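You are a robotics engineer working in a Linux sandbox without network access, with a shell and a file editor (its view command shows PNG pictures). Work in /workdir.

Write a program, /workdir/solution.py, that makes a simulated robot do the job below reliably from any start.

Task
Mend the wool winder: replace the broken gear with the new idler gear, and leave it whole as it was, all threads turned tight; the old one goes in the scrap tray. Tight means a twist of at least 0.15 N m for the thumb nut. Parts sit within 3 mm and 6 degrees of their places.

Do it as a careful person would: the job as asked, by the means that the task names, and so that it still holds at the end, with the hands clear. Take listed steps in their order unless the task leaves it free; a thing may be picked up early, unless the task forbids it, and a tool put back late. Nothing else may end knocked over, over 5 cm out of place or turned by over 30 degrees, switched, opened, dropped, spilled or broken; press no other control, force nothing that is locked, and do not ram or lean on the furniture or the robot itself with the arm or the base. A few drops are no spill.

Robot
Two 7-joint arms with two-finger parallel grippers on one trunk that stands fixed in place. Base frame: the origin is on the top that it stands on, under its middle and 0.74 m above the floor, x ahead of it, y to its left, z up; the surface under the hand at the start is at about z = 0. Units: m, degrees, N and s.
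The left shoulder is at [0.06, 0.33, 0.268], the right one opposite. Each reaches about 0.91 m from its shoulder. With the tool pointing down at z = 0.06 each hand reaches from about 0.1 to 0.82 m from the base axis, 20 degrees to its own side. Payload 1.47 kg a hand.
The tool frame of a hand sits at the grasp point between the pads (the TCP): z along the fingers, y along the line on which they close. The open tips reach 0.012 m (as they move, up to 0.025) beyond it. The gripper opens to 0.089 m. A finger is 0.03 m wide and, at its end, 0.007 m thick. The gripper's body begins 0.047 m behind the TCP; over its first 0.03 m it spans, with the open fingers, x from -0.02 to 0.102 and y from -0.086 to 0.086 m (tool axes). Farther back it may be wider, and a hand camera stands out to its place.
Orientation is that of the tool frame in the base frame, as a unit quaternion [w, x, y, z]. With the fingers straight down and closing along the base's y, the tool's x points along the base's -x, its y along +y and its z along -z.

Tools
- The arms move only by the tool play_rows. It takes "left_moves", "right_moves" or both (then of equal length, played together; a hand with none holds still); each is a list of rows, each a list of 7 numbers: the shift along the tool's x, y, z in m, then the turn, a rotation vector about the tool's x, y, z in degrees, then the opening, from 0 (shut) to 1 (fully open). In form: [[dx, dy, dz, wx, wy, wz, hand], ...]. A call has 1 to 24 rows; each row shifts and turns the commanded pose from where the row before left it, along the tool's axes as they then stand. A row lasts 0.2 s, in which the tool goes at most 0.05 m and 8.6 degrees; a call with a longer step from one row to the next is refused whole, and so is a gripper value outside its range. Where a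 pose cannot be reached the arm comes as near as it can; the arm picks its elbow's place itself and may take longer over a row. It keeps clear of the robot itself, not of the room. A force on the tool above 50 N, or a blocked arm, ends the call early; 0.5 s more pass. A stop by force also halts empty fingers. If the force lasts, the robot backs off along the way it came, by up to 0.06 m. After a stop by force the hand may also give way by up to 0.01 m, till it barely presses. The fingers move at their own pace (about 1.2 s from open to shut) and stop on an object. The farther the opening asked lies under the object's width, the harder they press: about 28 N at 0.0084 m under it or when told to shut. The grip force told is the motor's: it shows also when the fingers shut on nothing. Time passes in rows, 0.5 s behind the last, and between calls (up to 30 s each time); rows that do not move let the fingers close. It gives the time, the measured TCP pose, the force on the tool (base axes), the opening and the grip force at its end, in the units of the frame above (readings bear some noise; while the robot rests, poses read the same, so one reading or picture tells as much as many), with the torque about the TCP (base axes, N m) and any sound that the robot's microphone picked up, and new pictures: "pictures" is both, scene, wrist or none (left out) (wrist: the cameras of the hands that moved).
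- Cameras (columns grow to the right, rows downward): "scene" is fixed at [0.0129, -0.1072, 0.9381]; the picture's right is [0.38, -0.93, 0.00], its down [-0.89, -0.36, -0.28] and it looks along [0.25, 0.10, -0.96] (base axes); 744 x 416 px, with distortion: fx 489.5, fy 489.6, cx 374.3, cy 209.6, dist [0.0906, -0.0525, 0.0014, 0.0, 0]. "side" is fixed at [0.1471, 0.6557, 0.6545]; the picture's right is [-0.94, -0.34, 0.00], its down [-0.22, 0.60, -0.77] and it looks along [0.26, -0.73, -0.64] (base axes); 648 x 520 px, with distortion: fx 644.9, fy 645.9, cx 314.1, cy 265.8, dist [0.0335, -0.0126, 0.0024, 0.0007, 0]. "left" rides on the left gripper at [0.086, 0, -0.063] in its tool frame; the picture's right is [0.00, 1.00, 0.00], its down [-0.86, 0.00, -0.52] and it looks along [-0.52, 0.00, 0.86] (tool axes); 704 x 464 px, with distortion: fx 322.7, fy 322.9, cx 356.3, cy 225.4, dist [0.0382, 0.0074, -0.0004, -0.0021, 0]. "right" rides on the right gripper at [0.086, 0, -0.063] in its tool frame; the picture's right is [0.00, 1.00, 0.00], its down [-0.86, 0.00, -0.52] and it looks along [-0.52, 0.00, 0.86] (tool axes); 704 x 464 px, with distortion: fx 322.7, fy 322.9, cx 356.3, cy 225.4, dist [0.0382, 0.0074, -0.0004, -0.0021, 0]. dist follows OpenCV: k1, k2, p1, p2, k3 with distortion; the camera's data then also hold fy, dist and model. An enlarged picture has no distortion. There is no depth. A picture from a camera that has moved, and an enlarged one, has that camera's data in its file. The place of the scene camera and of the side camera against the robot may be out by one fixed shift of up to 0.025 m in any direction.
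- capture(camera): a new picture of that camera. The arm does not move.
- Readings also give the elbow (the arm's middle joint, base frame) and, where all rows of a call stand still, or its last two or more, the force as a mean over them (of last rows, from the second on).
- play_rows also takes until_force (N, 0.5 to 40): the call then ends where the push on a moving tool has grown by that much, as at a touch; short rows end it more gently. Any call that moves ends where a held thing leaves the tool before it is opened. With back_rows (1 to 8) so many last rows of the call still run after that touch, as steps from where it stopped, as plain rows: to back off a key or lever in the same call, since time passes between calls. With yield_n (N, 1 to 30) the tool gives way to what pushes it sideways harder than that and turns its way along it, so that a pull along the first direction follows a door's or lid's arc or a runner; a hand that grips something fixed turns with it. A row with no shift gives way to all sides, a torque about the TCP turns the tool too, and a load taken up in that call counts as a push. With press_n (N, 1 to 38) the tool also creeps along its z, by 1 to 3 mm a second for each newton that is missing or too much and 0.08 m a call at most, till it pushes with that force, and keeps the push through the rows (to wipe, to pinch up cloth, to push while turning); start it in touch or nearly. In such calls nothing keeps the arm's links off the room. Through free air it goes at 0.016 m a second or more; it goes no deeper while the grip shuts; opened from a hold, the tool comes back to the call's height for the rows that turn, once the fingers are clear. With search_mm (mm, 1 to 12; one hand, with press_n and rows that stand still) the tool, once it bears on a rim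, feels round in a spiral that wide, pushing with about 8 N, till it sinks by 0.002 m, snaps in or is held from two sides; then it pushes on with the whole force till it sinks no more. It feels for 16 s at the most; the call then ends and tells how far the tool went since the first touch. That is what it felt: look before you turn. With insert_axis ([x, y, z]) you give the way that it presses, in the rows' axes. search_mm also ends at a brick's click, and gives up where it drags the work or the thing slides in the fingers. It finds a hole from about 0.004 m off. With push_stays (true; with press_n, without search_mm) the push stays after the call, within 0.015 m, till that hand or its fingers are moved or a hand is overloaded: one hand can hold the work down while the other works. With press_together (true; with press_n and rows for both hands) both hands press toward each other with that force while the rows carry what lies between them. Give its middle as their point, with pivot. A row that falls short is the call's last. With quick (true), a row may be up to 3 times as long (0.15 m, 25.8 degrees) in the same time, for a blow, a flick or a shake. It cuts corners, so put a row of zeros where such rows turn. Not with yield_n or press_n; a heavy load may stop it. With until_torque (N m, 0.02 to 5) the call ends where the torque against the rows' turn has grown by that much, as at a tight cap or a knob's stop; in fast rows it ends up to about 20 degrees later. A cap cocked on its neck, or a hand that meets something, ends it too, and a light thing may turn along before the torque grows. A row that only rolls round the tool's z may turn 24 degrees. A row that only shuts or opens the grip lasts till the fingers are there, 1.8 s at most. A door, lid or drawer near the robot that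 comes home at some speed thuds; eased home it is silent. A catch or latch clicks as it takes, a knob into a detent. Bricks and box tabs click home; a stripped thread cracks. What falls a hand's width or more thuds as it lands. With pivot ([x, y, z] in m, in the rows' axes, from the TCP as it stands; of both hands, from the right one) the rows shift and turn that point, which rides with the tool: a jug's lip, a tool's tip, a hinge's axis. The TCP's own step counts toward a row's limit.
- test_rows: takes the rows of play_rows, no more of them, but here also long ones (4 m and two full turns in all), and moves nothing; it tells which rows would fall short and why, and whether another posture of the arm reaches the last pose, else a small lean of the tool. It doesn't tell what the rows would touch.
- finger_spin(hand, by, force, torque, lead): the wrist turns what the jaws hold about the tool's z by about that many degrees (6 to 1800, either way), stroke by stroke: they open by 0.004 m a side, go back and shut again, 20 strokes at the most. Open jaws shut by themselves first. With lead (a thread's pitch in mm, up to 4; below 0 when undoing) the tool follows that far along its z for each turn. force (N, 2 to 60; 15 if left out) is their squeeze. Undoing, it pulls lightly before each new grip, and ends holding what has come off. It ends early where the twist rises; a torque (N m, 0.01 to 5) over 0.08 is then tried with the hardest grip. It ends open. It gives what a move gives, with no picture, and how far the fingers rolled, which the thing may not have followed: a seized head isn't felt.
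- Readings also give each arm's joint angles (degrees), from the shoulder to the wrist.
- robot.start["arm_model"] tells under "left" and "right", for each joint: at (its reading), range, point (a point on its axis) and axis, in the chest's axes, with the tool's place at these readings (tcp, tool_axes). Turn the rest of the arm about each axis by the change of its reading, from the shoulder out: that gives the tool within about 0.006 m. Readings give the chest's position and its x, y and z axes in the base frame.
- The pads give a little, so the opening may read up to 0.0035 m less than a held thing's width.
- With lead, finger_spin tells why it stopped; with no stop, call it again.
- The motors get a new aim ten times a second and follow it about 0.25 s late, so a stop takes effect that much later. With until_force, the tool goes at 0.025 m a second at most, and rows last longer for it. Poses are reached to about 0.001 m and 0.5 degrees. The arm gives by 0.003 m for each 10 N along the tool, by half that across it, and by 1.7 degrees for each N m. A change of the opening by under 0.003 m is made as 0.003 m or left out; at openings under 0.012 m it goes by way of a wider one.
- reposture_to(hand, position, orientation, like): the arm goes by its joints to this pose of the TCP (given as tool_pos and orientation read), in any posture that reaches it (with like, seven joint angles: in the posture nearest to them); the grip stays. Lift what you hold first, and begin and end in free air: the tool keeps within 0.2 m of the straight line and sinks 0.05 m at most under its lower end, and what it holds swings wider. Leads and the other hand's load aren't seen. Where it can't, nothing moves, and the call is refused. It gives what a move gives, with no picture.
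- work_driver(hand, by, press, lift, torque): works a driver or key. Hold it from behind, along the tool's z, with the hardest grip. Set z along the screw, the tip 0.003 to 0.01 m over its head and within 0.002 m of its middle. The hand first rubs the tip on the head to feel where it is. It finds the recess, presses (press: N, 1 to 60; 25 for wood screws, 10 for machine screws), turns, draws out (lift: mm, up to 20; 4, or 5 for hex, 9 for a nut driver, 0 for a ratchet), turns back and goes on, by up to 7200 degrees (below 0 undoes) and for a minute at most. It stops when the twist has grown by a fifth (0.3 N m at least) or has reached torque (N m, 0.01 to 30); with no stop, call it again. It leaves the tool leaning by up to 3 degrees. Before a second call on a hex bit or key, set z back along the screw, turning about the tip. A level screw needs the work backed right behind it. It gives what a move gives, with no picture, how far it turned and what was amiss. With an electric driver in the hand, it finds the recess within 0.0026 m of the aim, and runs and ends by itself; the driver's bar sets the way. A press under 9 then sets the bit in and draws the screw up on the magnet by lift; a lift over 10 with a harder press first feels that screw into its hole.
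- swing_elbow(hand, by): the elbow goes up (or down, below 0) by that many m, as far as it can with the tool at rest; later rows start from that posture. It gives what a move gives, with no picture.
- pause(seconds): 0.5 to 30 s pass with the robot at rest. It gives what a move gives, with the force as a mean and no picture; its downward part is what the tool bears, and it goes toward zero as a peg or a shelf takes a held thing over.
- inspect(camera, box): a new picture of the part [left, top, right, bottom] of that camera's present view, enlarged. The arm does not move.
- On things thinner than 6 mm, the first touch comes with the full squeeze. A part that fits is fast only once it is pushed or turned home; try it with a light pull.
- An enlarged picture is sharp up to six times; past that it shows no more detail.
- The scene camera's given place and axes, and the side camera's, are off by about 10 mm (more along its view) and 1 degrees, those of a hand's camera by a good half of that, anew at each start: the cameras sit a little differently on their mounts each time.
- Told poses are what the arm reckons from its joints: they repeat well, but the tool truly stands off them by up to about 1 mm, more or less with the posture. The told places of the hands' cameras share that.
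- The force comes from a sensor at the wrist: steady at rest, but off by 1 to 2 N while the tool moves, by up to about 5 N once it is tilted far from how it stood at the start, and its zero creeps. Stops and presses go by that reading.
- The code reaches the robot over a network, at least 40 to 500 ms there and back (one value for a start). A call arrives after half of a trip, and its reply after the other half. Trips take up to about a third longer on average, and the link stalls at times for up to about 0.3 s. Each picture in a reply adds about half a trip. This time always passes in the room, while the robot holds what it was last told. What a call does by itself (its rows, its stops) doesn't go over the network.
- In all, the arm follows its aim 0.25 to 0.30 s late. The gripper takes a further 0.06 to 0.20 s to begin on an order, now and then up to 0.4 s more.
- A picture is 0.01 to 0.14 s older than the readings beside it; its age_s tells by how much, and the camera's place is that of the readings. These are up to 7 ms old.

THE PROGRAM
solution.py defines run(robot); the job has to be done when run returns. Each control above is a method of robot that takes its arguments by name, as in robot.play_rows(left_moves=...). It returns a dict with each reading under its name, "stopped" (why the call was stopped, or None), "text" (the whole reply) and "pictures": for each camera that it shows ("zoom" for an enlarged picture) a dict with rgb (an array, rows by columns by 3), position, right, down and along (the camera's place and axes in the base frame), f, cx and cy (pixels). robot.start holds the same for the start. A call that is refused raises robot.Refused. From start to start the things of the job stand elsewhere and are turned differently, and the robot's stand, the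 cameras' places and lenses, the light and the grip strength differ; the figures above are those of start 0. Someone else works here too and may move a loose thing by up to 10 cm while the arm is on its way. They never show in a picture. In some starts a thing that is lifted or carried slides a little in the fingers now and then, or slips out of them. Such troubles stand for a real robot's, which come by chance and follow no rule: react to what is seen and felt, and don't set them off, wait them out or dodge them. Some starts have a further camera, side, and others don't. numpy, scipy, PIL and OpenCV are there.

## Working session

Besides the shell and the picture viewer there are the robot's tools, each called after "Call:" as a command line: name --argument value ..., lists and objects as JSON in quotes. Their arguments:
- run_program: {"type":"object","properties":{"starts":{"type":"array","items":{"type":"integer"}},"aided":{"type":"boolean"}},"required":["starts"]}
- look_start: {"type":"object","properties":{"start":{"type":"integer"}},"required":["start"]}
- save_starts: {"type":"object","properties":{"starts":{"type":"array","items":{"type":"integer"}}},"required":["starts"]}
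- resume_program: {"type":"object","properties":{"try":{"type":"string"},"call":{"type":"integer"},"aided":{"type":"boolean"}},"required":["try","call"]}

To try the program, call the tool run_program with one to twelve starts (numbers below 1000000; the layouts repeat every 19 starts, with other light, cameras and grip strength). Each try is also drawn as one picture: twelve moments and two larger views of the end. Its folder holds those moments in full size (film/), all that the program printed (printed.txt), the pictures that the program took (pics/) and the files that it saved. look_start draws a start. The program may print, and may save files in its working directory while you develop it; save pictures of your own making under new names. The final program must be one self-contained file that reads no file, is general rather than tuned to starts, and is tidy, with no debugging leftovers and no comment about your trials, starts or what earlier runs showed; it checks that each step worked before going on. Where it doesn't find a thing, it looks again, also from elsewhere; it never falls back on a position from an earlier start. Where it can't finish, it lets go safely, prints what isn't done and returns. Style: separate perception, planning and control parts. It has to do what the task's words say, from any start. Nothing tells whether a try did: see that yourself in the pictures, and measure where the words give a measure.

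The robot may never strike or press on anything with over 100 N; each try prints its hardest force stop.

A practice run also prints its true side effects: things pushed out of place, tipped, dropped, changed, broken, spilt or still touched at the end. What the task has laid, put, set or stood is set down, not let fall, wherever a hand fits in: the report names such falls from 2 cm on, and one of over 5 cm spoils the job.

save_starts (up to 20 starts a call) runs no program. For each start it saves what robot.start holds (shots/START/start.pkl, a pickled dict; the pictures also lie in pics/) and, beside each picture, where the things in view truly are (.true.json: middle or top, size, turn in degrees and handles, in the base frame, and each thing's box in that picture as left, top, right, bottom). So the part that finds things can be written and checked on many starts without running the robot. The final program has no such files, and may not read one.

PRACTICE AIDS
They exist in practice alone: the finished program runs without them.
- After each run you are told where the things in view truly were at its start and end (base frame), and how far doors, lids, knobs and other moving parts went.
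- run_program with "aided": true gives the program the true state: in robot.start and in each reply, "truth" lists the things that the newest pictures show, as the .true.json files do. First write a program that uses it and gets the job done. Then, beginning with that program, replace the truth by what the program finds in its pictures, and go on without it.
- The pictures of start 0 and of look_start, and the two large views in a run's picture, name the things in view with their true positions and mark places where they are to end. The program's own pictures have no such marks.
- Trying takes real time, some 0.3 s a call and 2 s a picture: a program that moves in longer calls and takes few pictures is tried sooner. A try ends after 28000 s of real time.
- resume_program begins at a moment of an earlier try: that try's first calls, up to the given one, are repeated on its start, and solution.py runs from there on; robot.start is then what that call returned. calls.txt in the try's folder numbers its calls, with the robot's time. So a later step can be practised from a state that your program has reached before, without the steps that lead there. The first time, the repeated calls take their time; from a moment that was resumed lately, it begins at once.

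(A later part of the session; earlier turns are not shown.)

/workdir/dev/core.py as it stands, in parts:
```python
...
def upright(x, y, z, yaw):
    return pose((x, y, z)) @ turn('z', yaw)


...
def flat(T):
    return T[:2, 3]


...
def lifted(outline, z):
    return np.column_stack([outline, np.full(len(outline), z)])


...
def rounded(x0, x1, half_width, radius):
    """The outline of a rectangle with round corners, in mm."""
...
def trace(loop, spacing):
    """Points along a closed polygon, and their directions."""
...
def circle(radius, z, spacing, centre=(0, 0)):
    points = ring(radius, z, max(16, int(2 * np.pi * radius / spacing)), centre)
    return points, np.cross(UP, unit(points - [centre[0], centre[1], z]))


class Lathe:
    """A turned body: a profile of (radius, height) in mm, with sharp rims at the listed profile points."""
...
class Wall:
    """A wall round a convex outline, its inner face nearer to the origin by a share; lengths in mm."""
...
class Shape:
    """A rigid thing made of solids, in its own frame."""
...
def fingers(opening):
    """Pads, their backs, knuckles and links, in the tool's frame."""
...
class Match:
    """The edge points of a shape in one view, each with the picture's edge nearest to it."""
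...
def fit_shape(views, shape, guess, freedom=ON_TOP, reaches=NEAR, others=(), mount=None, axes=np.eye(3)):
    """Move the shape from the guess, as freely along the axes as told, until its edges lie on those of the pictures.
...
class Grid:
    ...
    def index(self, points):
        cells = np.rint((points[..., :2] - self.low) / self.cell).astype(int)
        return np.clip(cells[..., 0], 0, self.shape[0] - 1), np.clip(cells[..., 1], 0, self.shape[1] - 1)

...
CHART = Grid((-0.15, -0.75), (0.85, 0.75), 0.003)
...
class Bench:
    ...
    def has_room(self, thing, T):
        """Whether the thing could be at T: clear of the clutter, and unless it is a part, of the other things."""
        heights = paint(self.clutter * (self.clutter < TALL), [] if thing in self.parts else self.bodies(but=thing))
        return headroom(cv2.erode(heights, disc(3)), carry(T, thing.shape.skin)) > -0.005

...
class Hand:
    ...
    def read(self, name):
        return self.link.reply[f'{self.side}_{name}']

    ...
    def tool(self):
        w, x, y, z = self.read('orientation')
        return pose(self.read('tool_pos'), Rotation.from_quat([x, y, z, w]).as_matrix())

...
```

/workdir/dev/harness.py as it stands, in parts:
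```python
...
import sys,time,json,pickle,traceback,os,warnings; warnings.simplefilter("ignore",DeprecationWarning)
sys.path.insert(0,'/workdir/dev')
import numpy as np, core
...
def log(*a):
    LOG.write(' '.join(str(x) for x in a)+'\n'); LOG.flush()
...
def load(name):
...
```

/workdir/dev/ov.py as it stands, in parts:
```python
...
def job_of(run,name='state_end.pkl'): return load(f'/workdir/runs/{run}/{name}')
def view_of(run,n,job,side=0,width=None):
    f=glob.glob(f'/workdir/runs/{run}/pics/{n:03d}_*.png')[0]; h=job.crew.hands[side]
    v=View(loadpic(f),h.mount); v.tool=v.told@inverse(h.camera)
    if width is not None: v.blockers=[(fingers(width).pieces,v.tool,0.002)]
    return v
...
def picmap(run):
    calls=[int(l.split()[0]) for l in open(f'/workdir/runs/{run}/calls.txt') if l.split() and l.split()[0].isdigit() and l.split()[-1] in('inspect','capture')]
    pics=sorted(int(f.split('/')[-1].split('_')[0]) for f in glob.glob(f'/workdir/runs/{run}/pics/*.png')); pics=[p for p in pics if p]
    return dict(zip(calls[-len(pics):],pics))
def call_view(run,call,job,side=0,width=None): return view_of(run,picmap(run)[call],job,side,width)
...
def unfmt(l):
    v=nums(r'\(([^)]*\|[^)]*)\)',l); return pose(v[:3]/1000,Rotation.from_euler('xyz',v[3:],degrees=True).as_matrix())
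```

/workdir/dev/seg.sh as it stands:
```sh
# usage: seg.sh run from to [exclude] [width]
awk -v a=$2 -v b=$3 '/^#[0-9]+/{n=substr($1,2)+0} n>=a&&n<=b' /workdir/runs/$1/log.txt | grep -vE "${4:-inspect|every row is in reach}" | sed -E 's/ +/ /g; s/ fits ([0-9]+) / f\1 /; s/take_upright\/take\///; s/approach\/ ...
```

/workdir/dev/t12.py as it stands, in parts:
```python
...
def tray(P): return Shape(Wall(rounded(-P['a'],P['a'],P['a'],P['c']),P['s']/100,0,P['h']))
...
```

View /workdir/runs/038_start17/film.png

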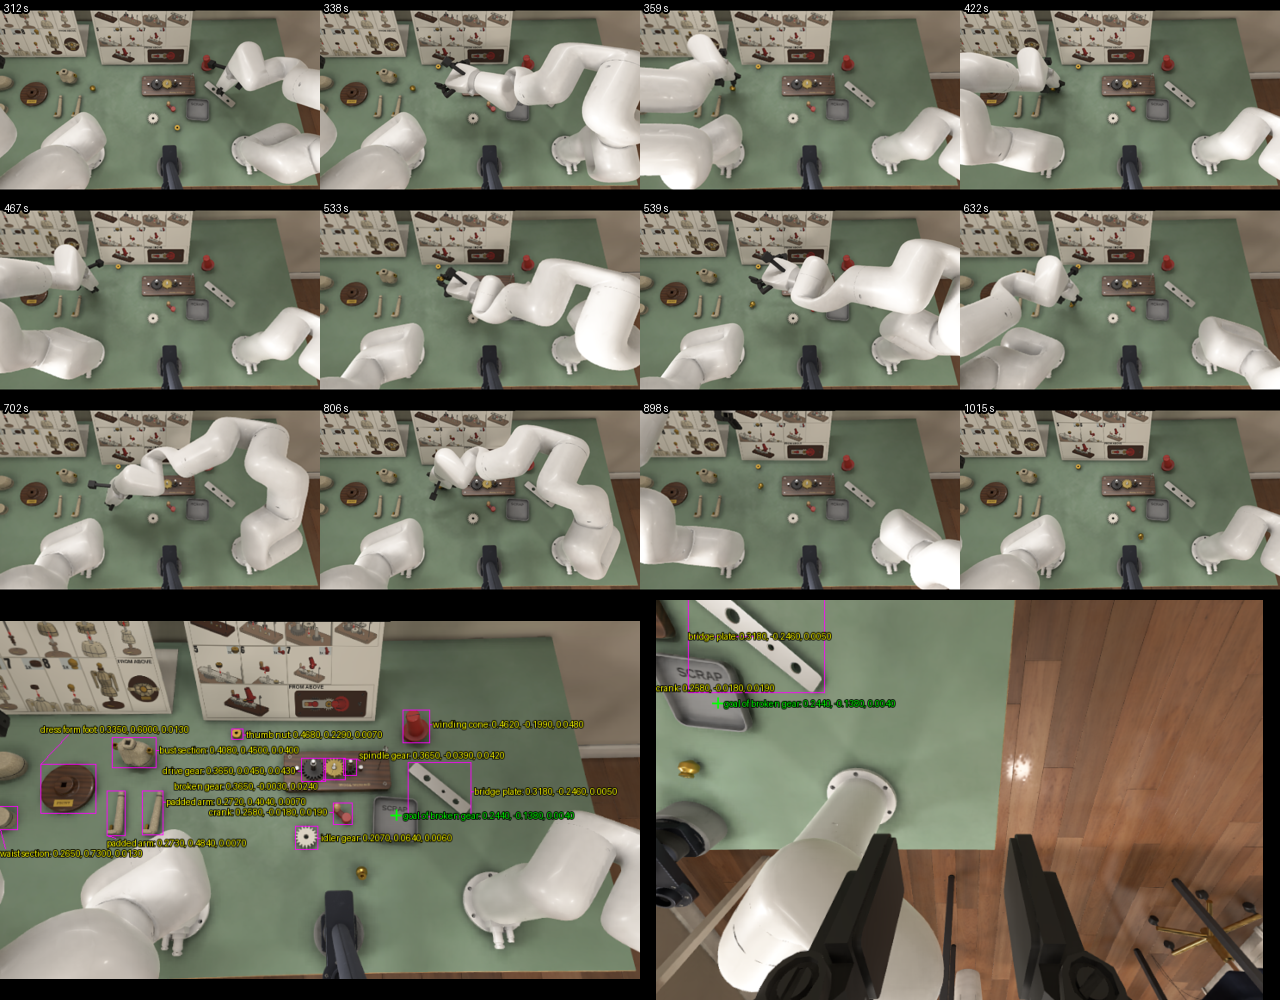

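```bash
cd /workdir; cat > /tmp/a.py <<'E'
import sys; sys.path.insert(0,'/workdir/dev')
from harness import *
import glob
for f in ['038_start17/state00.pkl','038_start17/state01.pkl']:
    job=load('runs/'+f); c=job.bench.clutter
    i,j=CHART.index(np.array([0.355,0.34]))
    print((c[i-8:i+9,j-8:j+9]*100).astype(int))
    break
for r in sorted(glob.glob('runs/032_start*')):
    job=load(r+'/state01.pkl'); c=job.bench.clutter; w=flat(job.bench.winder.pose)
    p=w+[-0.01,0.343]; i,j=CHART.index(p)
    print(r,w*1000,(c[i,j-9:j+10]*100).astype(int),(c[i-9:i+10,j]*100).astype(int), job.bench.has_room(job.bench.parts[2],upright(*p,0,0)))
E
python3 /tmp/a.py; grep -h "rec thumb nut OK" runs/032_*/log.txt | grep -E "fits [2-9]" | sed -E 's/ d \[[^]]*\]//' | cut -c1-170; grep -h "rec " runs/03[2-7]_*/log.txt | grep -v winder | sed -E 's/^ *rec (.*) (OK|NO) .*score ([0-9.]+).*fits ([0-9]+).*/\1|\2|\3/' | awk -F'|' '{k=$1" "$2; n[k]++; s[k]+=$3; if(!(k in m)||$3<m[k])m[k]=$3} END{for(k in n) printf "%s n=%d mean %.2f min %.2f\n",k,n[k],s[k]/n[k],m[k]}' | sort
```

```text
[[ 0  0  0  0  0  0  0  0  0  0  0  0  0  0  0  0  0]
 [ 0  0  0  0  0  0  0  0  0  0  0  0  0  0  0  0  0]
 [ 0  0  0  0  0  0  0  0  0  0  0  0  0  0  0  0  0]
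 [ 0  0  0  0  0  0  0  0  0  0  0  0  0  0  0  0  0]
 [ 0  0  0  0  0  0  0  0  0  0  0  0  0  0  0  0  0]
 [ 0  0  0  0  0  0  0  0 28 28 28  0 28  0  0  0  0]
 [ 0  0  0  0  0  0  0 28 28 28 28 28 28 28 28  0  0]
 [ 0  0  0  0  0  0 28 28 28 28 28 28 28 28 28 28 28]
 [ 0  0  0  0  0  0 28 28 28 28 28 28 28 28 28 28 28]
 [ 0  0  0  0  0  0 28 28 28 28 28 28 28 28 28 28 28]
 [ 0  0  0  0  0  0 28 28 28 28 28 28 28 28 28 28 28]
 [ 0  0  0  0  0  0  0 28 28 28 28 28 28 28 28 28 28]
 [ 0  0  0  0  0  0  0  0 28 28 28 28 28 28 28 28 28]
 [ 0  0  0  0  0  0  0  0  0 28 28 28 28 28 28 28 28]
 [ 0  0  0  0  0  0  0  0  0  0 28 28 28 28 28 28 28]
 [ 0  0  0  0  0  0  0  0  0  0  0 28 28 28 28 28 28]
 [ 0  0  0  0  0  0  0  0  0  0  0 28 28 28 28 28 28]]
runs/032_start10 [364.29 -53.15] [0 0 0 0 0 6 6 6 6 4 4 4 4 4 2 2 0 0 0] [0 0 0 0 0 0 6 6 6 4 4 4 4 4 4 2 0 0 0] False
runs/032_start11 [366.35  96.52] [8 8 8 8 6 6 6 6 6 4 4 4 4 4 2 2 2 0 0] [0 0 0 0 0 0 4 4 6 4 4 4 4 4 4 2 0 2 2] False
runs/032_start14 [214.66  46.41] [0 0 0 0 0 0 8 6 6 6 6 4 4 4 2 2 2 2 0] [0 0 0 0 0 0 4 6 6 6 6 6 6 4 0 0 0 0 0] False
runs/032_start16 [364.65  -2.93] [ 0  0  0  0  0  0  0 28 28 28 28 28 28 28 28  2 28 28 28] [ 0  0  0  0  0  0 28 28 28 28 22 22 28 28  0  0  0  0  0] True
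runs/032_start17 [365.35  -2.67] [ 0  0  0  0  0  0  0 28 28 28 28 28 28 28 28 28 28 28 28] [ 0  0  0  0  0  0 28 28 28 28 28 28 28 28  0  0  0  0  0] True
runs/032_start2 [363.89 -52.51] [0 0 0 0 0 0 6 6 6 4 4 4 4 4 2 2 0 0 0] [0 0 0 0 0 0 6 6 6 4 4 4 4 4 2 2 0 0 0] False
runs/032_start4 [ 263.93 -103.66] [0 0 0 0 0 0 6 6 6 6 6 4 4 4 2 2 0 0 0] [0 0 0 0 0 6 6 6 6 6 6 4 4 4 0 0 0 0 0] False
runs/032_start5 [266.4   -3.34] [0 0 0 0 0 0 0 6 6 6 4 4 4 4 4 2 2 2 0] [0 0 0 0 0 0 0 6 6 6 6 6 4 4 0 0 0 0 0] False
runs/032_start6 [315.35 -54.45] [0 0 0 0 0 0 6 6 6 6 4 4 4 4 2 2 0 0 0] [0 0 0 0 0 0 6 6 6 6 6 4 4 4 2 0 0 0 0] False
runs/032_start7 [314.92  -3.61] [0 0 0 0 0 0 6 8 6 6 4 4 4 4 2 2 2 0 0] [0 0 0 0 0 0 6 6 6 6 4 4 4 4 0 0 0 0 0] False
runs/032_start8 [316.06  46.47] [ 0  0  0  0  0  0 10  8  8  8  6  6  6  4  4  4  4  2  2] [ 0  0  0  0  0  0  6  8  8  8  8  8 10 10 10 10 12 12 12] False
runs/032_start9 [316.06  46.13] [0 0 0 0 0 0 0 6 6 6 6 4 4 4 4 2 2 2 0] [0 0 0 0 0 0 6 6 6 6 6 6 6 0 6 6 6 8 6] False
    rec thumb nut OK (363.46 97.22 43.62 | 1.3 8.8 0.1) score 0.78 n 214 tint 0.60 fits 4 0.1s mid [364.53  97.06  50.49] TRUE [365.  97.  51.] yaw -119.0 tilt 0
    rec thumb nut OK (366.31 96.29 45.11 | -0.3 -0.1 -0.0) score 0.76 n 168 tint 0.56 fits 3 0.0s mid [366.29  96.32  52.06] TRUE [365.  97.  52.] yaw -31.0 tilt 0
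    rec thumb nut OK (363.90 97.06 46.84 | 0.6 8.6 0.0) score 0.79 n 197 tint 0.58 fits 4 0.1s mid [364.93  97.    53.71] TRUE [365.  97.  52.] yaw 179.0 tilt 0
    rec thumb nut OK (364.26 -3.23 41.54 | -1.4 -0.4 -0.0) score 0.88 n 166 tint 0.64 fits 3 0.0s mid [364.22  -3.06  48.49] TRUE [365.  -3.  49.] yaw -180.0 tilt 0
    rec thumb nut OK (314.46 -4.53 46.45 | -1.1 -0.0 -0.0) score 0.90 n 174 tint 0.68 fits 3 0.0s mid [314.45  -4.39  53.4 ] TRUE [315.  -3.  54.] yaw 63.0 tilt 0
    rec thumb nut OK (315.16 -3.85 47.49 | 1.4 0.1 -0.0) score 0.91 n 178 tint 0.62 fits 3 0.1s mid [315.16  -4.03  54.43] TRUE [315.  -4.  54.] yaw -164.0 tilt 0
    rec thumb nut OK (315.00 -4.23 47.01 | -0.9 -1.0 -0.0) score 0.85 n 178 tint 0.68 fits 3 0.0s mid [314.88  -4.13  53.96] TRUE [315.  -3.  53.] yaw -42.0 tilt 0
    rec thumb nut OK (315.37 -4.23 41.92 | -1.0 -1.2 0.0) score 0.88 n 166 tint 0.67 fits 3 0.0s mid [315.22  -4.1   48.87] TRUE [315.  -3.  50.] yaw -90.0 tilt 0
    rec thumb nut OK (314.90 -4.14 47.01 | 0.1 -1.1 -0.0) score 0.91 n 177 tint 0.65 fits 3 0.0s mid [314.77  -4.15  53.95] TRUE [315.  -4.  54.] yaw -136.0 tilt 0
    rec thumb nut OK (316.12 45.32 45.74 | -0.1 -0.6 -0.0) score 0.86 n 168 tint 0.61 fits 3 0.0s mid [316.05  45.34  52.69] TRUE [315.  47.  52.] yaw 151.0 tilt 0
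    rec thumb nut OK (317.09 45.25 44.81 | -1.6 -1.3 0.0) score 0.86 n 169 tint 0.64 fits 3 0.0s mid [316.92  45.44  51.75] TRUE [315.  47.  52.] yaw -59.0 tilt 0
    rec thumb nut OK (316.07 45.60 45.30 | -0.8 -0.7 -0.0) score 0.86 n 168 tint 0.63 fits 3 0.1s mid [315.99  45.7   52.25] TRUE [315.  47.  52.] yaw 89.0 tilt 0
    rec thumb nut OK (315.86 43.15 42.19 | -8.9 2.4 -0.2) score 0.82 n 221 tint 0.74 fits 3 0.1s mid [316.15  44.22  49.05] TRUE [315.  47.  52.] yaw 90.0 tilt 0
    rec thumb nut OK (316.02 45.56 45.10 | -1.2 -0.3 -0.0) score 0.86 n 169 tint 0.59 fits 3 0.0s mid [315.98  45.71  52.05] TRUE [315.  47.  52.] yaw 180.0 tilt 0
bridge plate OK n=55 mean 0.79 min 0.47
broken gear OK n=11 mean 0.82 min 0.79
cone NO n=3 mean 0.18 min 0.05
cone OK n=70 mean 0.81 min 0.52
crank NO n=69 mean 0.36 min 0.02
crank OK n=93 mean 0.83 min 0.45
new gear OK n=65 mean 0.86 min 0.69
scrap tray NO n=12 mean 0.28 min 0.17
scrap tray OK n=35 mean 0.62 min 0.50
thumb nut OK n=108 mean 0.80 min 0.57
```

```bash
cd /workdir; sh dev/seg.sh 038_start17 484 495 "inspect|rec|cand" 260 | sed 's/recover\///; s/pick_up\///; s/drop\///' ; sh dev/seg.sh 038_start17 575 581 "inspect|rec|cand" 260 | sed 's/recover\///; s/pick_up\///; s/drop\///'
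```

```text
#484 confirm/look capture right 
 rank 0 of 768 0.3s
PRINT Setback: no hand can get at the thumb nut.
#486 845s back_off/let_go r (370.70 204.20 150.60 | 0.2 -28.1 110.1) F [ 0.5 -0.4 0.1] Tz 0.030 w 39.6/0 j3 -30 j7 90
 rank 34 of 54 ('r (449.16 162.27 355.69 | 0.0 36.0 -106.0) pen 1.4 str 0.0', '') 0.0s
#487 locate/find/overlook/reaches test_rows every row is in reach
#488 852s locate/find/overlook/go r (422.70 176.20 355.20 | 0.4 15.7 -152.0) F [ 0.6 -0.1 0.4] Tz 0.010 w 88.8/0 j3 -32 j7 24
#489 855s locate/find/overlook/go r (448.40 162.20 355.90 | 0.1 36.1 -106.0) F [ 0.3 -0.1 0.3] Tz 0.030 w 88.8/0 j3 -25 j7 -42
#490 locate/find/overlook/look capture right 
 rank 168 of 240 ('r (367.61 212.83 30.98 | 0.0 -28.0 126.8) pen 26.2 str 0.7', (-1, -28)) 0.1s
#492 reaches test_rows every row is in reach
#493 862s go r (393.20 194.90 353.60 | -0.2 -6.7 168.2) F [ 0.7 -0.5 0. ] Tz 0.000 w 39.1/0 j3 -38 j7 63 OOR
 MOVED wool winder leaflet [0.579, 0.1, 0.133] -90.0 -> [0.601, 0.1, 0.133] -91.0 0
#494 865s go r (489.40 176.10 106.90 | -0.3 -6.4 168.3) F [ 0.2 -0.3 0.1] Tz 0.020 w 39.1/0 j3 -47 j7 41
PRINT Setback: the right hand fell short of its goal.
#495 869s back_off/let_go r (489.20 175.50 167.30 | -0.4 -6.6 168.3) F [ 0.4 -0.1 0.2] Tz 0.000 w 39.1/0 j3 -50 j7 43
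 rank 168 of 240 ('r (367.61 212.83 30.98 | 0.0 -28.0 126.8) pen 26.2 str 0.7', (-1, -28)) 0.1s
#575 confirm/look capture right 
 rank 66 of 188 ('r (120.61 -57.90 33.30 | -8.3 -14.8 159.7) pen 5.1 str 0.5', (-1, -15)) 0.1s
#577 reaches test_rows every row is in reach
#578 1001s go r (117.60 -65.70 92.70 | -8.6 -14.8 159.7) F [ 0.1 -0.3 0. ] Tz 0.000 w 39.1/0 j3 159 j7 84
#580 1004s come_down/go r (116.60 -65.70 64.80 | -13.1 -14.6 163.4) F [ 0.2 -0.5 0.1] Tz -0.010 w 39.1/0 j3 158 j7 71 OOR
PRINT Setback: the right hand fell short of its goal.
#581 1008s back_off/let_go r (111.90 -78.10 123.60 | -13.1 -14.6 163.4) F [ 0.2 -0.7 -0.2] Tz -0.010 w 39.1/0 j3 154 j7 90
```

```bash
cd /workdir; grep -E "^#(493|580) " runs/038_start17/log.txt | cut -c1-700; grep -h "out of reach" runs/03[2-8]_*/log.txt | grep -v raise_elbow | sed -E 's/^#[0-9]+ [0-9]+s //' | cut -c1-420 | head -20; grep -h "out of reach" runs/03[2-8]_*/log.txt | grep -v raise_elbow | wc -l;  grep -h "raise_elbow" runs/032_*/log.txt | head -3 | cut -c1-420
```

```text
#493 862s drop/take_upright/take/pick_up/approach/travel/go r (393.20 194.90 353.60 | -0.2 -6.7 168.2) F [ 0.7 -0.5  0. ] Tz 0.000 w 39.1/0 j3 -38 j7 63 right hand out of reach, approached as far as the arm can: row 16 (row 16: the arm is stretched; short by 0.003 m and 3.0 degrees)
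#580 1004s drop/take_upright/take/pick_up/come_down/go r (116.60 -65.70 64.80 | -13.1 -14.6 163.4) F [ 0.2 -0.5  0.1] Tz -0.010 w 39.1/0 j3 158 j7 71 right hand out of reach, approached as far as the arm can: row 9 (row 9: the arm would meet the robot's body; short by 0.005 m and 0.0 degrees)
drop/take_upright/take/pick_up/approach/travel/go r (393.20 194.90 353.60 | -0.2 -6.7 168.2) F [ 0.7 -0.5  0. ] Tz 0.000 w 39.1/0 j3 -38 j7 63 right hand out of reach, approached as far as the arm can: row 16 (row 16: the arm is stretched; short by 0.003 m and 3.0 degrees)
drop/take_upright/take/pick_up/approach/park/reposture r (488.30 175.90 266.20 | -0.4 -6.4 168.3) F [ 0.5 -0.1 -0.1] Tz 0.000 w 39.1/0 j3 -42 j7 53 right hand out of reach, approached as far as the arm can: row 3 (row 3: the arm is stretched; short by 0.017 m and 0.0 degrees)
drop/take_upright/take/pick_up/come_down/go r (116.60 -65.70 64.80 | -13.1 -14.6 163.4) F [ 0.2 -0.5  0.1] Tz -0.010 w 39.1/0 j3 158 j7 71 right hand out of reach, approached as far as the arm can: row 9 (row 9: the arm would meet the robot's body; short by 0.005 m and 0.0 degrees)
3
#28 40s survey/overlook/approach/travel/raise_elbow r (273.00 -343.90 356.80 | 0.2 36.0 -64.1) F [-0.7  0.5 -0.5] Tz -0.020 w 88.8/0 j3 -14 j7 -134 right hand out of reach, approached as far as the arm can: row 1
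#34 46s lay_aside/take/take_off/approach/travel/raise_elbow r (363.90 -88.70 183.50 | 0.1 -0.2 -90.2) F [ 0.  -0.1 -0.4] Tz 0.010 w 50.8/0 j3 45 j7 -63 right hand out of reach, approached as far as the arm can: row 1
#41 58s lay_aside/set_down/approach/travel/raise_elbow r (174.50 -14.70 108.80 | -0.2 0.1 -90.2) F [-0.1 -0.3 -0.6] Tz 0.000 w 35.6/26 j3 22 j7 -27 right hand out of reach, approached as far as the arm can: row 1
```

```bash
cd /workdir; for r in runs/03[12]_*; do grep -m1 "rec new gear" $r/log.txt | sed -E 's/.*(OK|NO).*score ([0-9.]+) n ([0-9]+) tint ([0-9.]+).*/\1 \2 \4/' | tr '\n' ';'; done; echo; for r in runs/03[12]_*; do grep -m1 "rec scrap tray" $r/log.txt | sed -E 's/.*(OK|NO).*score ([0-9.]+) n ([0-9]+) tint ([0-9.]+).*/\1 \2 \4/' | tr '\n' ';'; done; echo; grep "rec thumb nut" runs/038_start17/log.txt | sed -E 's/.*(OK|NO).*score ([0-9.]+) .*/\2/' | sort -n | tail -12 | tr '\n' ' '; grep -h "cand new gear" runs/032*/log.txt | cut -c1-100
```

```text
OK 0.88 0.55;OK 0.84 0.65;OK 0.91 0.42;OK 0.88 0.64;OK 0.87 0.65;OK 0.87 0.59;OK 0.84 0.62;OK 0.82 0.62;OK 0.89 0.44;OK 0.90 0.49;OK 0.92 0.48;OK 0.88 0.63;OK 0.92 0.45;
NO 0.24 0.35;NO 0.25 0.46;NO 0.43 0.84;NO 0.26 0.72;NO 0.29 0.44;OK 0.80 0.89;NO 0.28 0.49;NO 0.27 0.79;NO 0.28 0.85;NO 0.17 0.65;NO 0.19 0.76;NO 0.25 0.76;NO 0.26 0.88;
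0.61 0.61 0.61 0.61 0.62 0.62 0.63 0.64 0.67 0.88 0.89 0.89     cand new gear [(424, 90, 0), (243, 359, 7), (245, 436, 7)] 0.2s
    cand new gear [(224, 163, 0), (216, -116, 7), (270, -99, 15)] 0.2s
    cand new gear [(122, 24, 0), (94, 459, 15), (0, -61, 15)] 0.2s
    cand new gear [(86, 125, 15), (245, 487, 15), (243, 409, 7)] 0.2s
    cand new gear [(207, 65, 7), (245, 410, 7), (245, 487, 15)] 0.2s
    cand new gear [(440, 39, 7), (245, 358, 7), (246, 434, 7)] 0.2s
    cand new gear [(67, 82, 15), (449, 310, 7), (143, 385, 0)] 0.2s
    cand new gear [(282, 181, 15), (146, 410, 7), (4, -58, 15)] 0.2s
    cand new gear [(191, 173, 15), (195, 356, 7), (196, 433, 15)] 0.2s
    cand new gear [(287, 208, 0), (195, 408, 7), (197, 486, 15)] 0.2s
    cand new gear [(68, 190, 15), (196, 459, 0), (3, -58, 15)] 0.2s
    cand new gear [(198, 182, 7), (195, 460, 15), (28, 17, 0)] 0.2s
```

```bash
cd /workdir; cat dev/ov.py; grep -h -B1 "rec scrap tray" runs/032_start{2,7}/log.txt | sed -E 's/ d \[[^]]*\]//' | cut -c1-170
```

```text
import sys,pickle; sys.path.insert(0,'/workdir/dev')
from tools import *; from core import *; import core
from harness import fmt,load
np.set_printoptions(suppress=True,precision=2,linewidth=200)
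def job_of(run,name='state_end.pkl'): return load(f'/workdir/runs/{run}/{name}')
def view_of(run,n,job,side=0,width=None):
    f=glob.glob(f'/workdir/runs/{run}/pics/{n:03d}_*.png')[0]; h=job.crew.hands[side]
    v=View(loadpic(f),h.mount); v.tool=v.told@inverse(h.camera)
    if width is not None: v.blockers=[(fingers(width).pieces,v.tool,0.002)]
    return v
def wire(im,v,pieces,T,scale=1,col=(255,255,0)):
    for p in pieces:
        px=(v.project(carry(T,p.corners))+.5)*scale-.5
        cv2.polylines(im,[cv2.convexHull(np.int32(px*16))],True,col,1,cv2.LINE_AA,4)
import re
def picmap(run):
    calls=[int(l.split()[0]) for l in open(f'/workdir/runs/{run}/calls.txt') if l.split() and l.split()[0].isdigit() and l.split()[-1] in('inspect','capture')]
    pics=sorted(int(f.split('/')[-1].split('_')[0]) for f in glob.glob(f'/workdir/runs/{run}/pics/*.png')); pics=[p for p in pics if p]
    return dict(zip(calls[-len(pics):],pics))
def call_view(run,call,job,side=0,width=None): return view_of(run,picmap(run)[call],job,side,width)
def nums(pat,l): return np.array(re.search(pat,l).group(1).replace('|',' ').split(),float)
def unfmt(l):
    v=nums(r'\(([^)]*\|[^)]*)\)',l); return pose(v[:3]/1000,Rotation.from_euler('xyz',v[3:],degrees=True).as_matrix())
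#24 survey/spot/identify/look inspect right [406, 190, 625, 334]
    rec scrap tray NO (270.11 386.89 -0.00 | -0.0 0.0 -2.6) score 0.28 n 214 tint 0.49 fits 1 0.0s mid [270.11 386.89   9.  ] TRUE [ 370. -308.    9.] yaw -58.0 tilt 0
--
#30 survey/spot/identify/look inspect right [328, 215, 540, 355]
    rec scrap tray OK (369.40 -308.15 0.00 | -0.0 0.0 31.7) score 0.82 n 252 tint 0.95 fits 1 0.0s mid [ 369.4  -308.15    9.  ] TRUE [ 370. -308.    9.] yaw -58.0 tilt 0
--
#149 scrap/confirm/look inspect right [101, 33, 592, 357]
    rec scrap tray OK (369.50 -308.45 0.00 | -0.0 0.0 31.8) score 0.73 n 161 tint 0.78 fits 1 0.0s mid [ 369.5  -308.45    9.  ] TRUE [ 370. -308.    9.] yaw -58.0 tilt 0
--
#155 scrap/confirm/look inspect right [98, 31, 590, 355]
    rec scrap tray OK (369.36 -308.22 0.00 | 0.0 0.0 31.8) score 0.59 n 243 tint 0.79 fits 1 0.0s mid [ 369.36 -308.22    9.  ] TRUE [ 370. -308.    9.] yaw -58.0 tilt 0
--
#24 survey/spot/identify/look inspect right [255, 368, 402, 464]
    rec scrap tray NO (485.67 106.75 -0.00 | 0.0 -0.0 82.9) score 0.19 n 137 tint 0.76 fits 1 0.0s mid [485.67 106.75   9.  ] TRUE [ 258. -268.    9.] yaw -85.0 tilt 0
--
#30 survey/spot/identify/look inspect right [264, 153, 489, 301]
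    rec scrap tray OK (258.56 -267.85 0.00 | 0.0 0.0 4.3) score 0.66 n 252 tint 0.90 fits 1 0.0s mid [ 258.56 -267.85    9.  ] TRUE [ 258. -268.    9.] yaw -85.0 tilt 0
--
#148 scrap/confirm/look inspect right [145, 63, 598, 361]
    rec scrap tray OK (258.83 -268.38 0.00 | -0.0 -0.0 4.2) score 0.68 n 173 tint 0.76 fits 1 0.1s mid [ 258.83 -268.38    9.  ] TRUE [ 258. -268.    9.] yaw -85.0 tilt 0
--
#154 scrap/confirm/look inspect right [143, 67, 594, 364]
    rec scrap tray OK (259.13 -268.52 0.00 | -0.0 0.0 4.2) score 0.65 n 250 tint 0.71 fits 1 0.0s mid [ 259.13 -268.52    9.  ] TRUE [ 258. -268.    9.] yaw -85.0 tilt 0
```

```bash
cd /workdir; cat dev/tools.py | head -40; cat > /tmp/a.py <<'E'
import sys; sys.path.insert(0,'/workdir/dev')
from ov import *
ims=[]
for run,call in (('032_start2',155),('032_start7',30)):
    job=job_of(run); v=call_view(run,call,job); T=job.bench.tray.pose
    im=v.rgb[...,::-1].copy(); m=Match(v,TRAY,T,[],0.7*MM)
    for p,o,s in zip(m.pixels,m.offsets,m.strength):
        cv2.circle(im,(int(p[0]),int(p[1])),2,(0,255,0) if s>0.5 and abs(o)<2.5*m.noise else (0,0,255),-1)
    ims.append(im)
cv2.imwrite('/tmp/m.png',np.hstack(ims))
E
python3 /tmp/a.py
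```

```text
import json,cv2,numpy as np,glob
def loadpic(f):
    d=json.load(open(f[:-4]+'.json'))
    d={k:(np.array(v) if isinstance(v,list) else v) for k,v in d.items()}
    d['rgb']=cv2.imread(f)[:,:,::-1].copy(); return d
def rect(view,O,U,V,ur,vr,res,grid=10):
    us=np.arange(ur[0],ur[1],res); vs=np.arange(vr[1],vr[0],-res)
    uu,vv=np.meshgrid(us,vs)
    P=np.array(O)+(uu[...,None]*np.array(U)+vv[...,None]*np.array(V))*0.001
    px=view.project(P.reshape(-1,3)).reshape(*uu.shape,2).astype(np.float32)
    im=cv2.remap(view.rgb[:,:,::-1].copy(),px[...,0],px[...,1],cv2.INTER_CUBIC)
    im=np.clip(255*(im/255.)**0.7,0,255).astype(np.uint8)
    ov=im.copy()
    for u in range(int(np.ceil(ur[0]/grid))*grid,int(ur[1]),grid):
        x=int(round((u-ur[0])/res)); cv2.line(ov,(x,0),(x,im.shape[0]),(255,255,0),1)
    for v in range(int(np.ceil(vr[0]/grid))*grid,int(vr[1]),grid):
        y=int(round((vr[1]-v)/res)); cv2.line(ov,(0,y),(im.shape[1],y),(255,255,0),1)
    im=cv2.addWeighted(im,0.7,ov,0.3,0)
    for u in range(int(np.ceil(ur[0]/grid))*grid,int(ur[1]),grid):
        cv2.putText(im,str(u),(int((u-ur[0])/res)-10,12),0,0.38,(0,255,255),1)
    for v in range(int(np.ceil(vr[0]/grid))*grid,int(vr[1]),grid):
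        cv2.putText(im,str(v),(0,int((vr[1]-v)/res)+4),0,0.38,(0,255,255),1)
    return im
def overlay(view,items,scale=1.0,reach=0.7):
    import core
    im=view.rgb[:,:,::-1].copy()
    im=np.clip(255*(im/255.)**0.75,0,255).astype(np.uint8)
    if scale!=1: im=cv2.resize(im,None,fx=scale,fy=scale,interpolation=cv2.INTER_CUBIC)
    for i,(shape,T) in enumerate(items):
        m=core.Match(view,shape,T,[it for j,it in enumerate(items) if j!=i],reach*0.001)
        for p,o,s in zip(m.pixels,m.offsets,m.strength):
            q=((p+0.5)*scale-0.5)*16
            cv2.circle(im,(int(q[0]),int(q[1])),12,(0,255,0) if s>0.5 and abs(o)<2.5*m.noise else (255,0,255),-1,cv2.LINE_AA,4)
    return im
def tip(w): return float(np.interp(w,[0,0.022,0.032,0.05,0.07,0.0888],[0.0242,0.0249,0.0248,0.0228,0.0183,0.0123]))
def fingers_of(pic,w):
    import core
    cam=core.View(pic).told
    a=np.radians(31.05)
    M=core.pose((0.086,0,-0.063),np.array([[0,1,0],[-np.cos(a),0,-np.sin(a)],[-np.sin(a),0,np.cos(a)]]).T)
```

View /tmp/m.png

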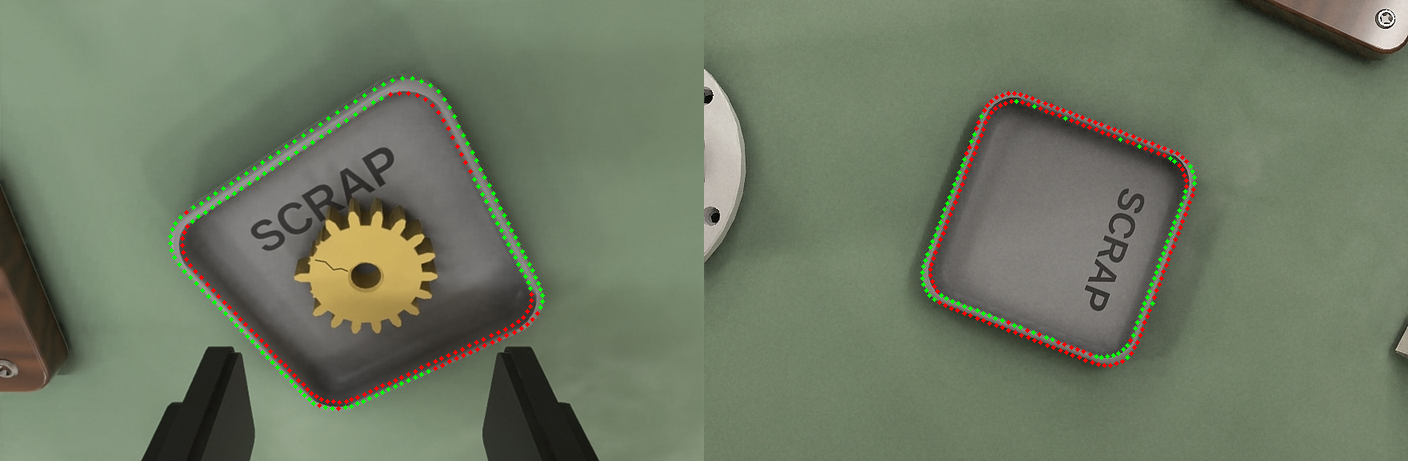

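```bash
cd /workdir; cat > /tmp/a.py <<'E'
import sys; sys.path.insert(0,'/workdir/dev')
from ov import *
data=[];neg=[]
for r in sorted(glob.glob('runs/032_start*')):
    run=r.split('/')[1]; job=job_of(run); pm=picmap(run); last=None
    for l in open(r+'/log.txt'):
        m=re.match(r'#(\d+) .*inspect',l)
        if m: last=int(m.group(1))
        if 'rec scrap tray' in l and last in pm:
            v=view_of(run,pm[last],job,0,0.05 if last>100 else 0.0888)
            if 100<last: v.blockers=[(fingers(0.05).pieces,v.tool,0.012),(Shape(Lathe([(27,0),(27,14)])).pieces,v.tool@at(z=10),0.0)]
            (data if ' OK ' in l else neg).append((v,unfmt(l)))
print(len(data),len(neg))
def mk(p):
    h,rad,z,sh,zi=p
    w=Wall(rounded(-h,h,h,rad),sh,0,z)
    w.rims[1]=trace(lifted(rounded(-h,h,h,rad)*MM*(1-sh),zi*MM),3*MM)
    return Shape(w)
def sc(p,D=data): S=mk(p); return np.array([fit_shape([v],S,T,ON_TOP,NEAR[1:]).score for v,T in D])
p=np.array([50,14,18,0.06,18.]); st=np.array([0.4,1,1,0.008,1]); best=sc(p).mean(); print(best)
for it in range(3):
    for k in range(5):
        for s in (1,-1):
            while True:
                q=p.copy(); q[k]+=s*st[k]; e=sc(q).mean()
                if e>best+0.002: best,p=e,q
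                else: break
    print(p,best); st/=1.5
print(np.sort(sc(p)),np.sort(sc(p,neg)))
E
timeout 550 python3 /tmp/a.py
```

```text
35 12
0.6523106
[50.   14.   18.    0.05 19.  ] 0.7631154
[50.   13.33 18.    0.05 19.  ] 0.79138577
[50.   13.33 17.56  0.05 19.  ] 0.79498464
[0.55 0.59 0.66 0.67 0.69 0.72 0.73 0.73 0.73 0.75 0.75 0.76 0.76 0.77 0.78 0.78 0.79 0.81 0.81 0.82 0.82 0.83 0.84 0.84 0.84 0.85 0.85 0.87 0.89 0.9  0.9  0.93 0.93 0.94 0.94] [0.19 0.22 0.24 0.24 0.24 0.25 0.27 0.27 0.27 0.31 0.43 0.46]
```

```bash
cd /workdir; python3 - <<'E'
s=open('/tmp/a.py').read(); s=s[:s.index('p=np.array([50')]+'''
for p in ((50,13.3,18,0.05,18),(50,13.3,18.5,0.05,18.5),(50,13.3,19,0.05,19),(50,13.3,18,0.044,18),(49.8,13.3,18.5,0.044,18.5),(49.7,13,19,0.044,19)):
    a=sc(p); first=[x for x,(v,T) in zip(a,data) if v.eye[2]>0.3]; print(p,a.mean().round(3),a.min().round(2),np.sort(first)[:3],sc(p,neg).max().round(2))
'''
open('/tmp/b.py','w').write(s)
E
python3 /tmp/b.py
```

```text
35 12
(50, 13.3, 18, 0.05, 18) 0.77 0.57 [0.76 0.84 0.84] 0.5
(50, 13.3, 18.5, 0.05, 18.5) 0.76 0.59 [0.74 0.82 0.84] 0.51
(50, 13.3, 19, 0.05, 19) 0.734 0.52 [0.64 0.71 0.77] 0.51
(50, 13.3, 18, 0.044, 18) 0.717 0.49 [0.64 0.64 0.71] 0.53
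(49.8, 13.3, 18.5, 0.044, 18.5) 0.759 0.49 [0.78 0.83 0.87] 0.52
(49.7, 13, 19, 0.044, 19) 0.773 0.6 [0.75 0.86 0.87] 0.52
```

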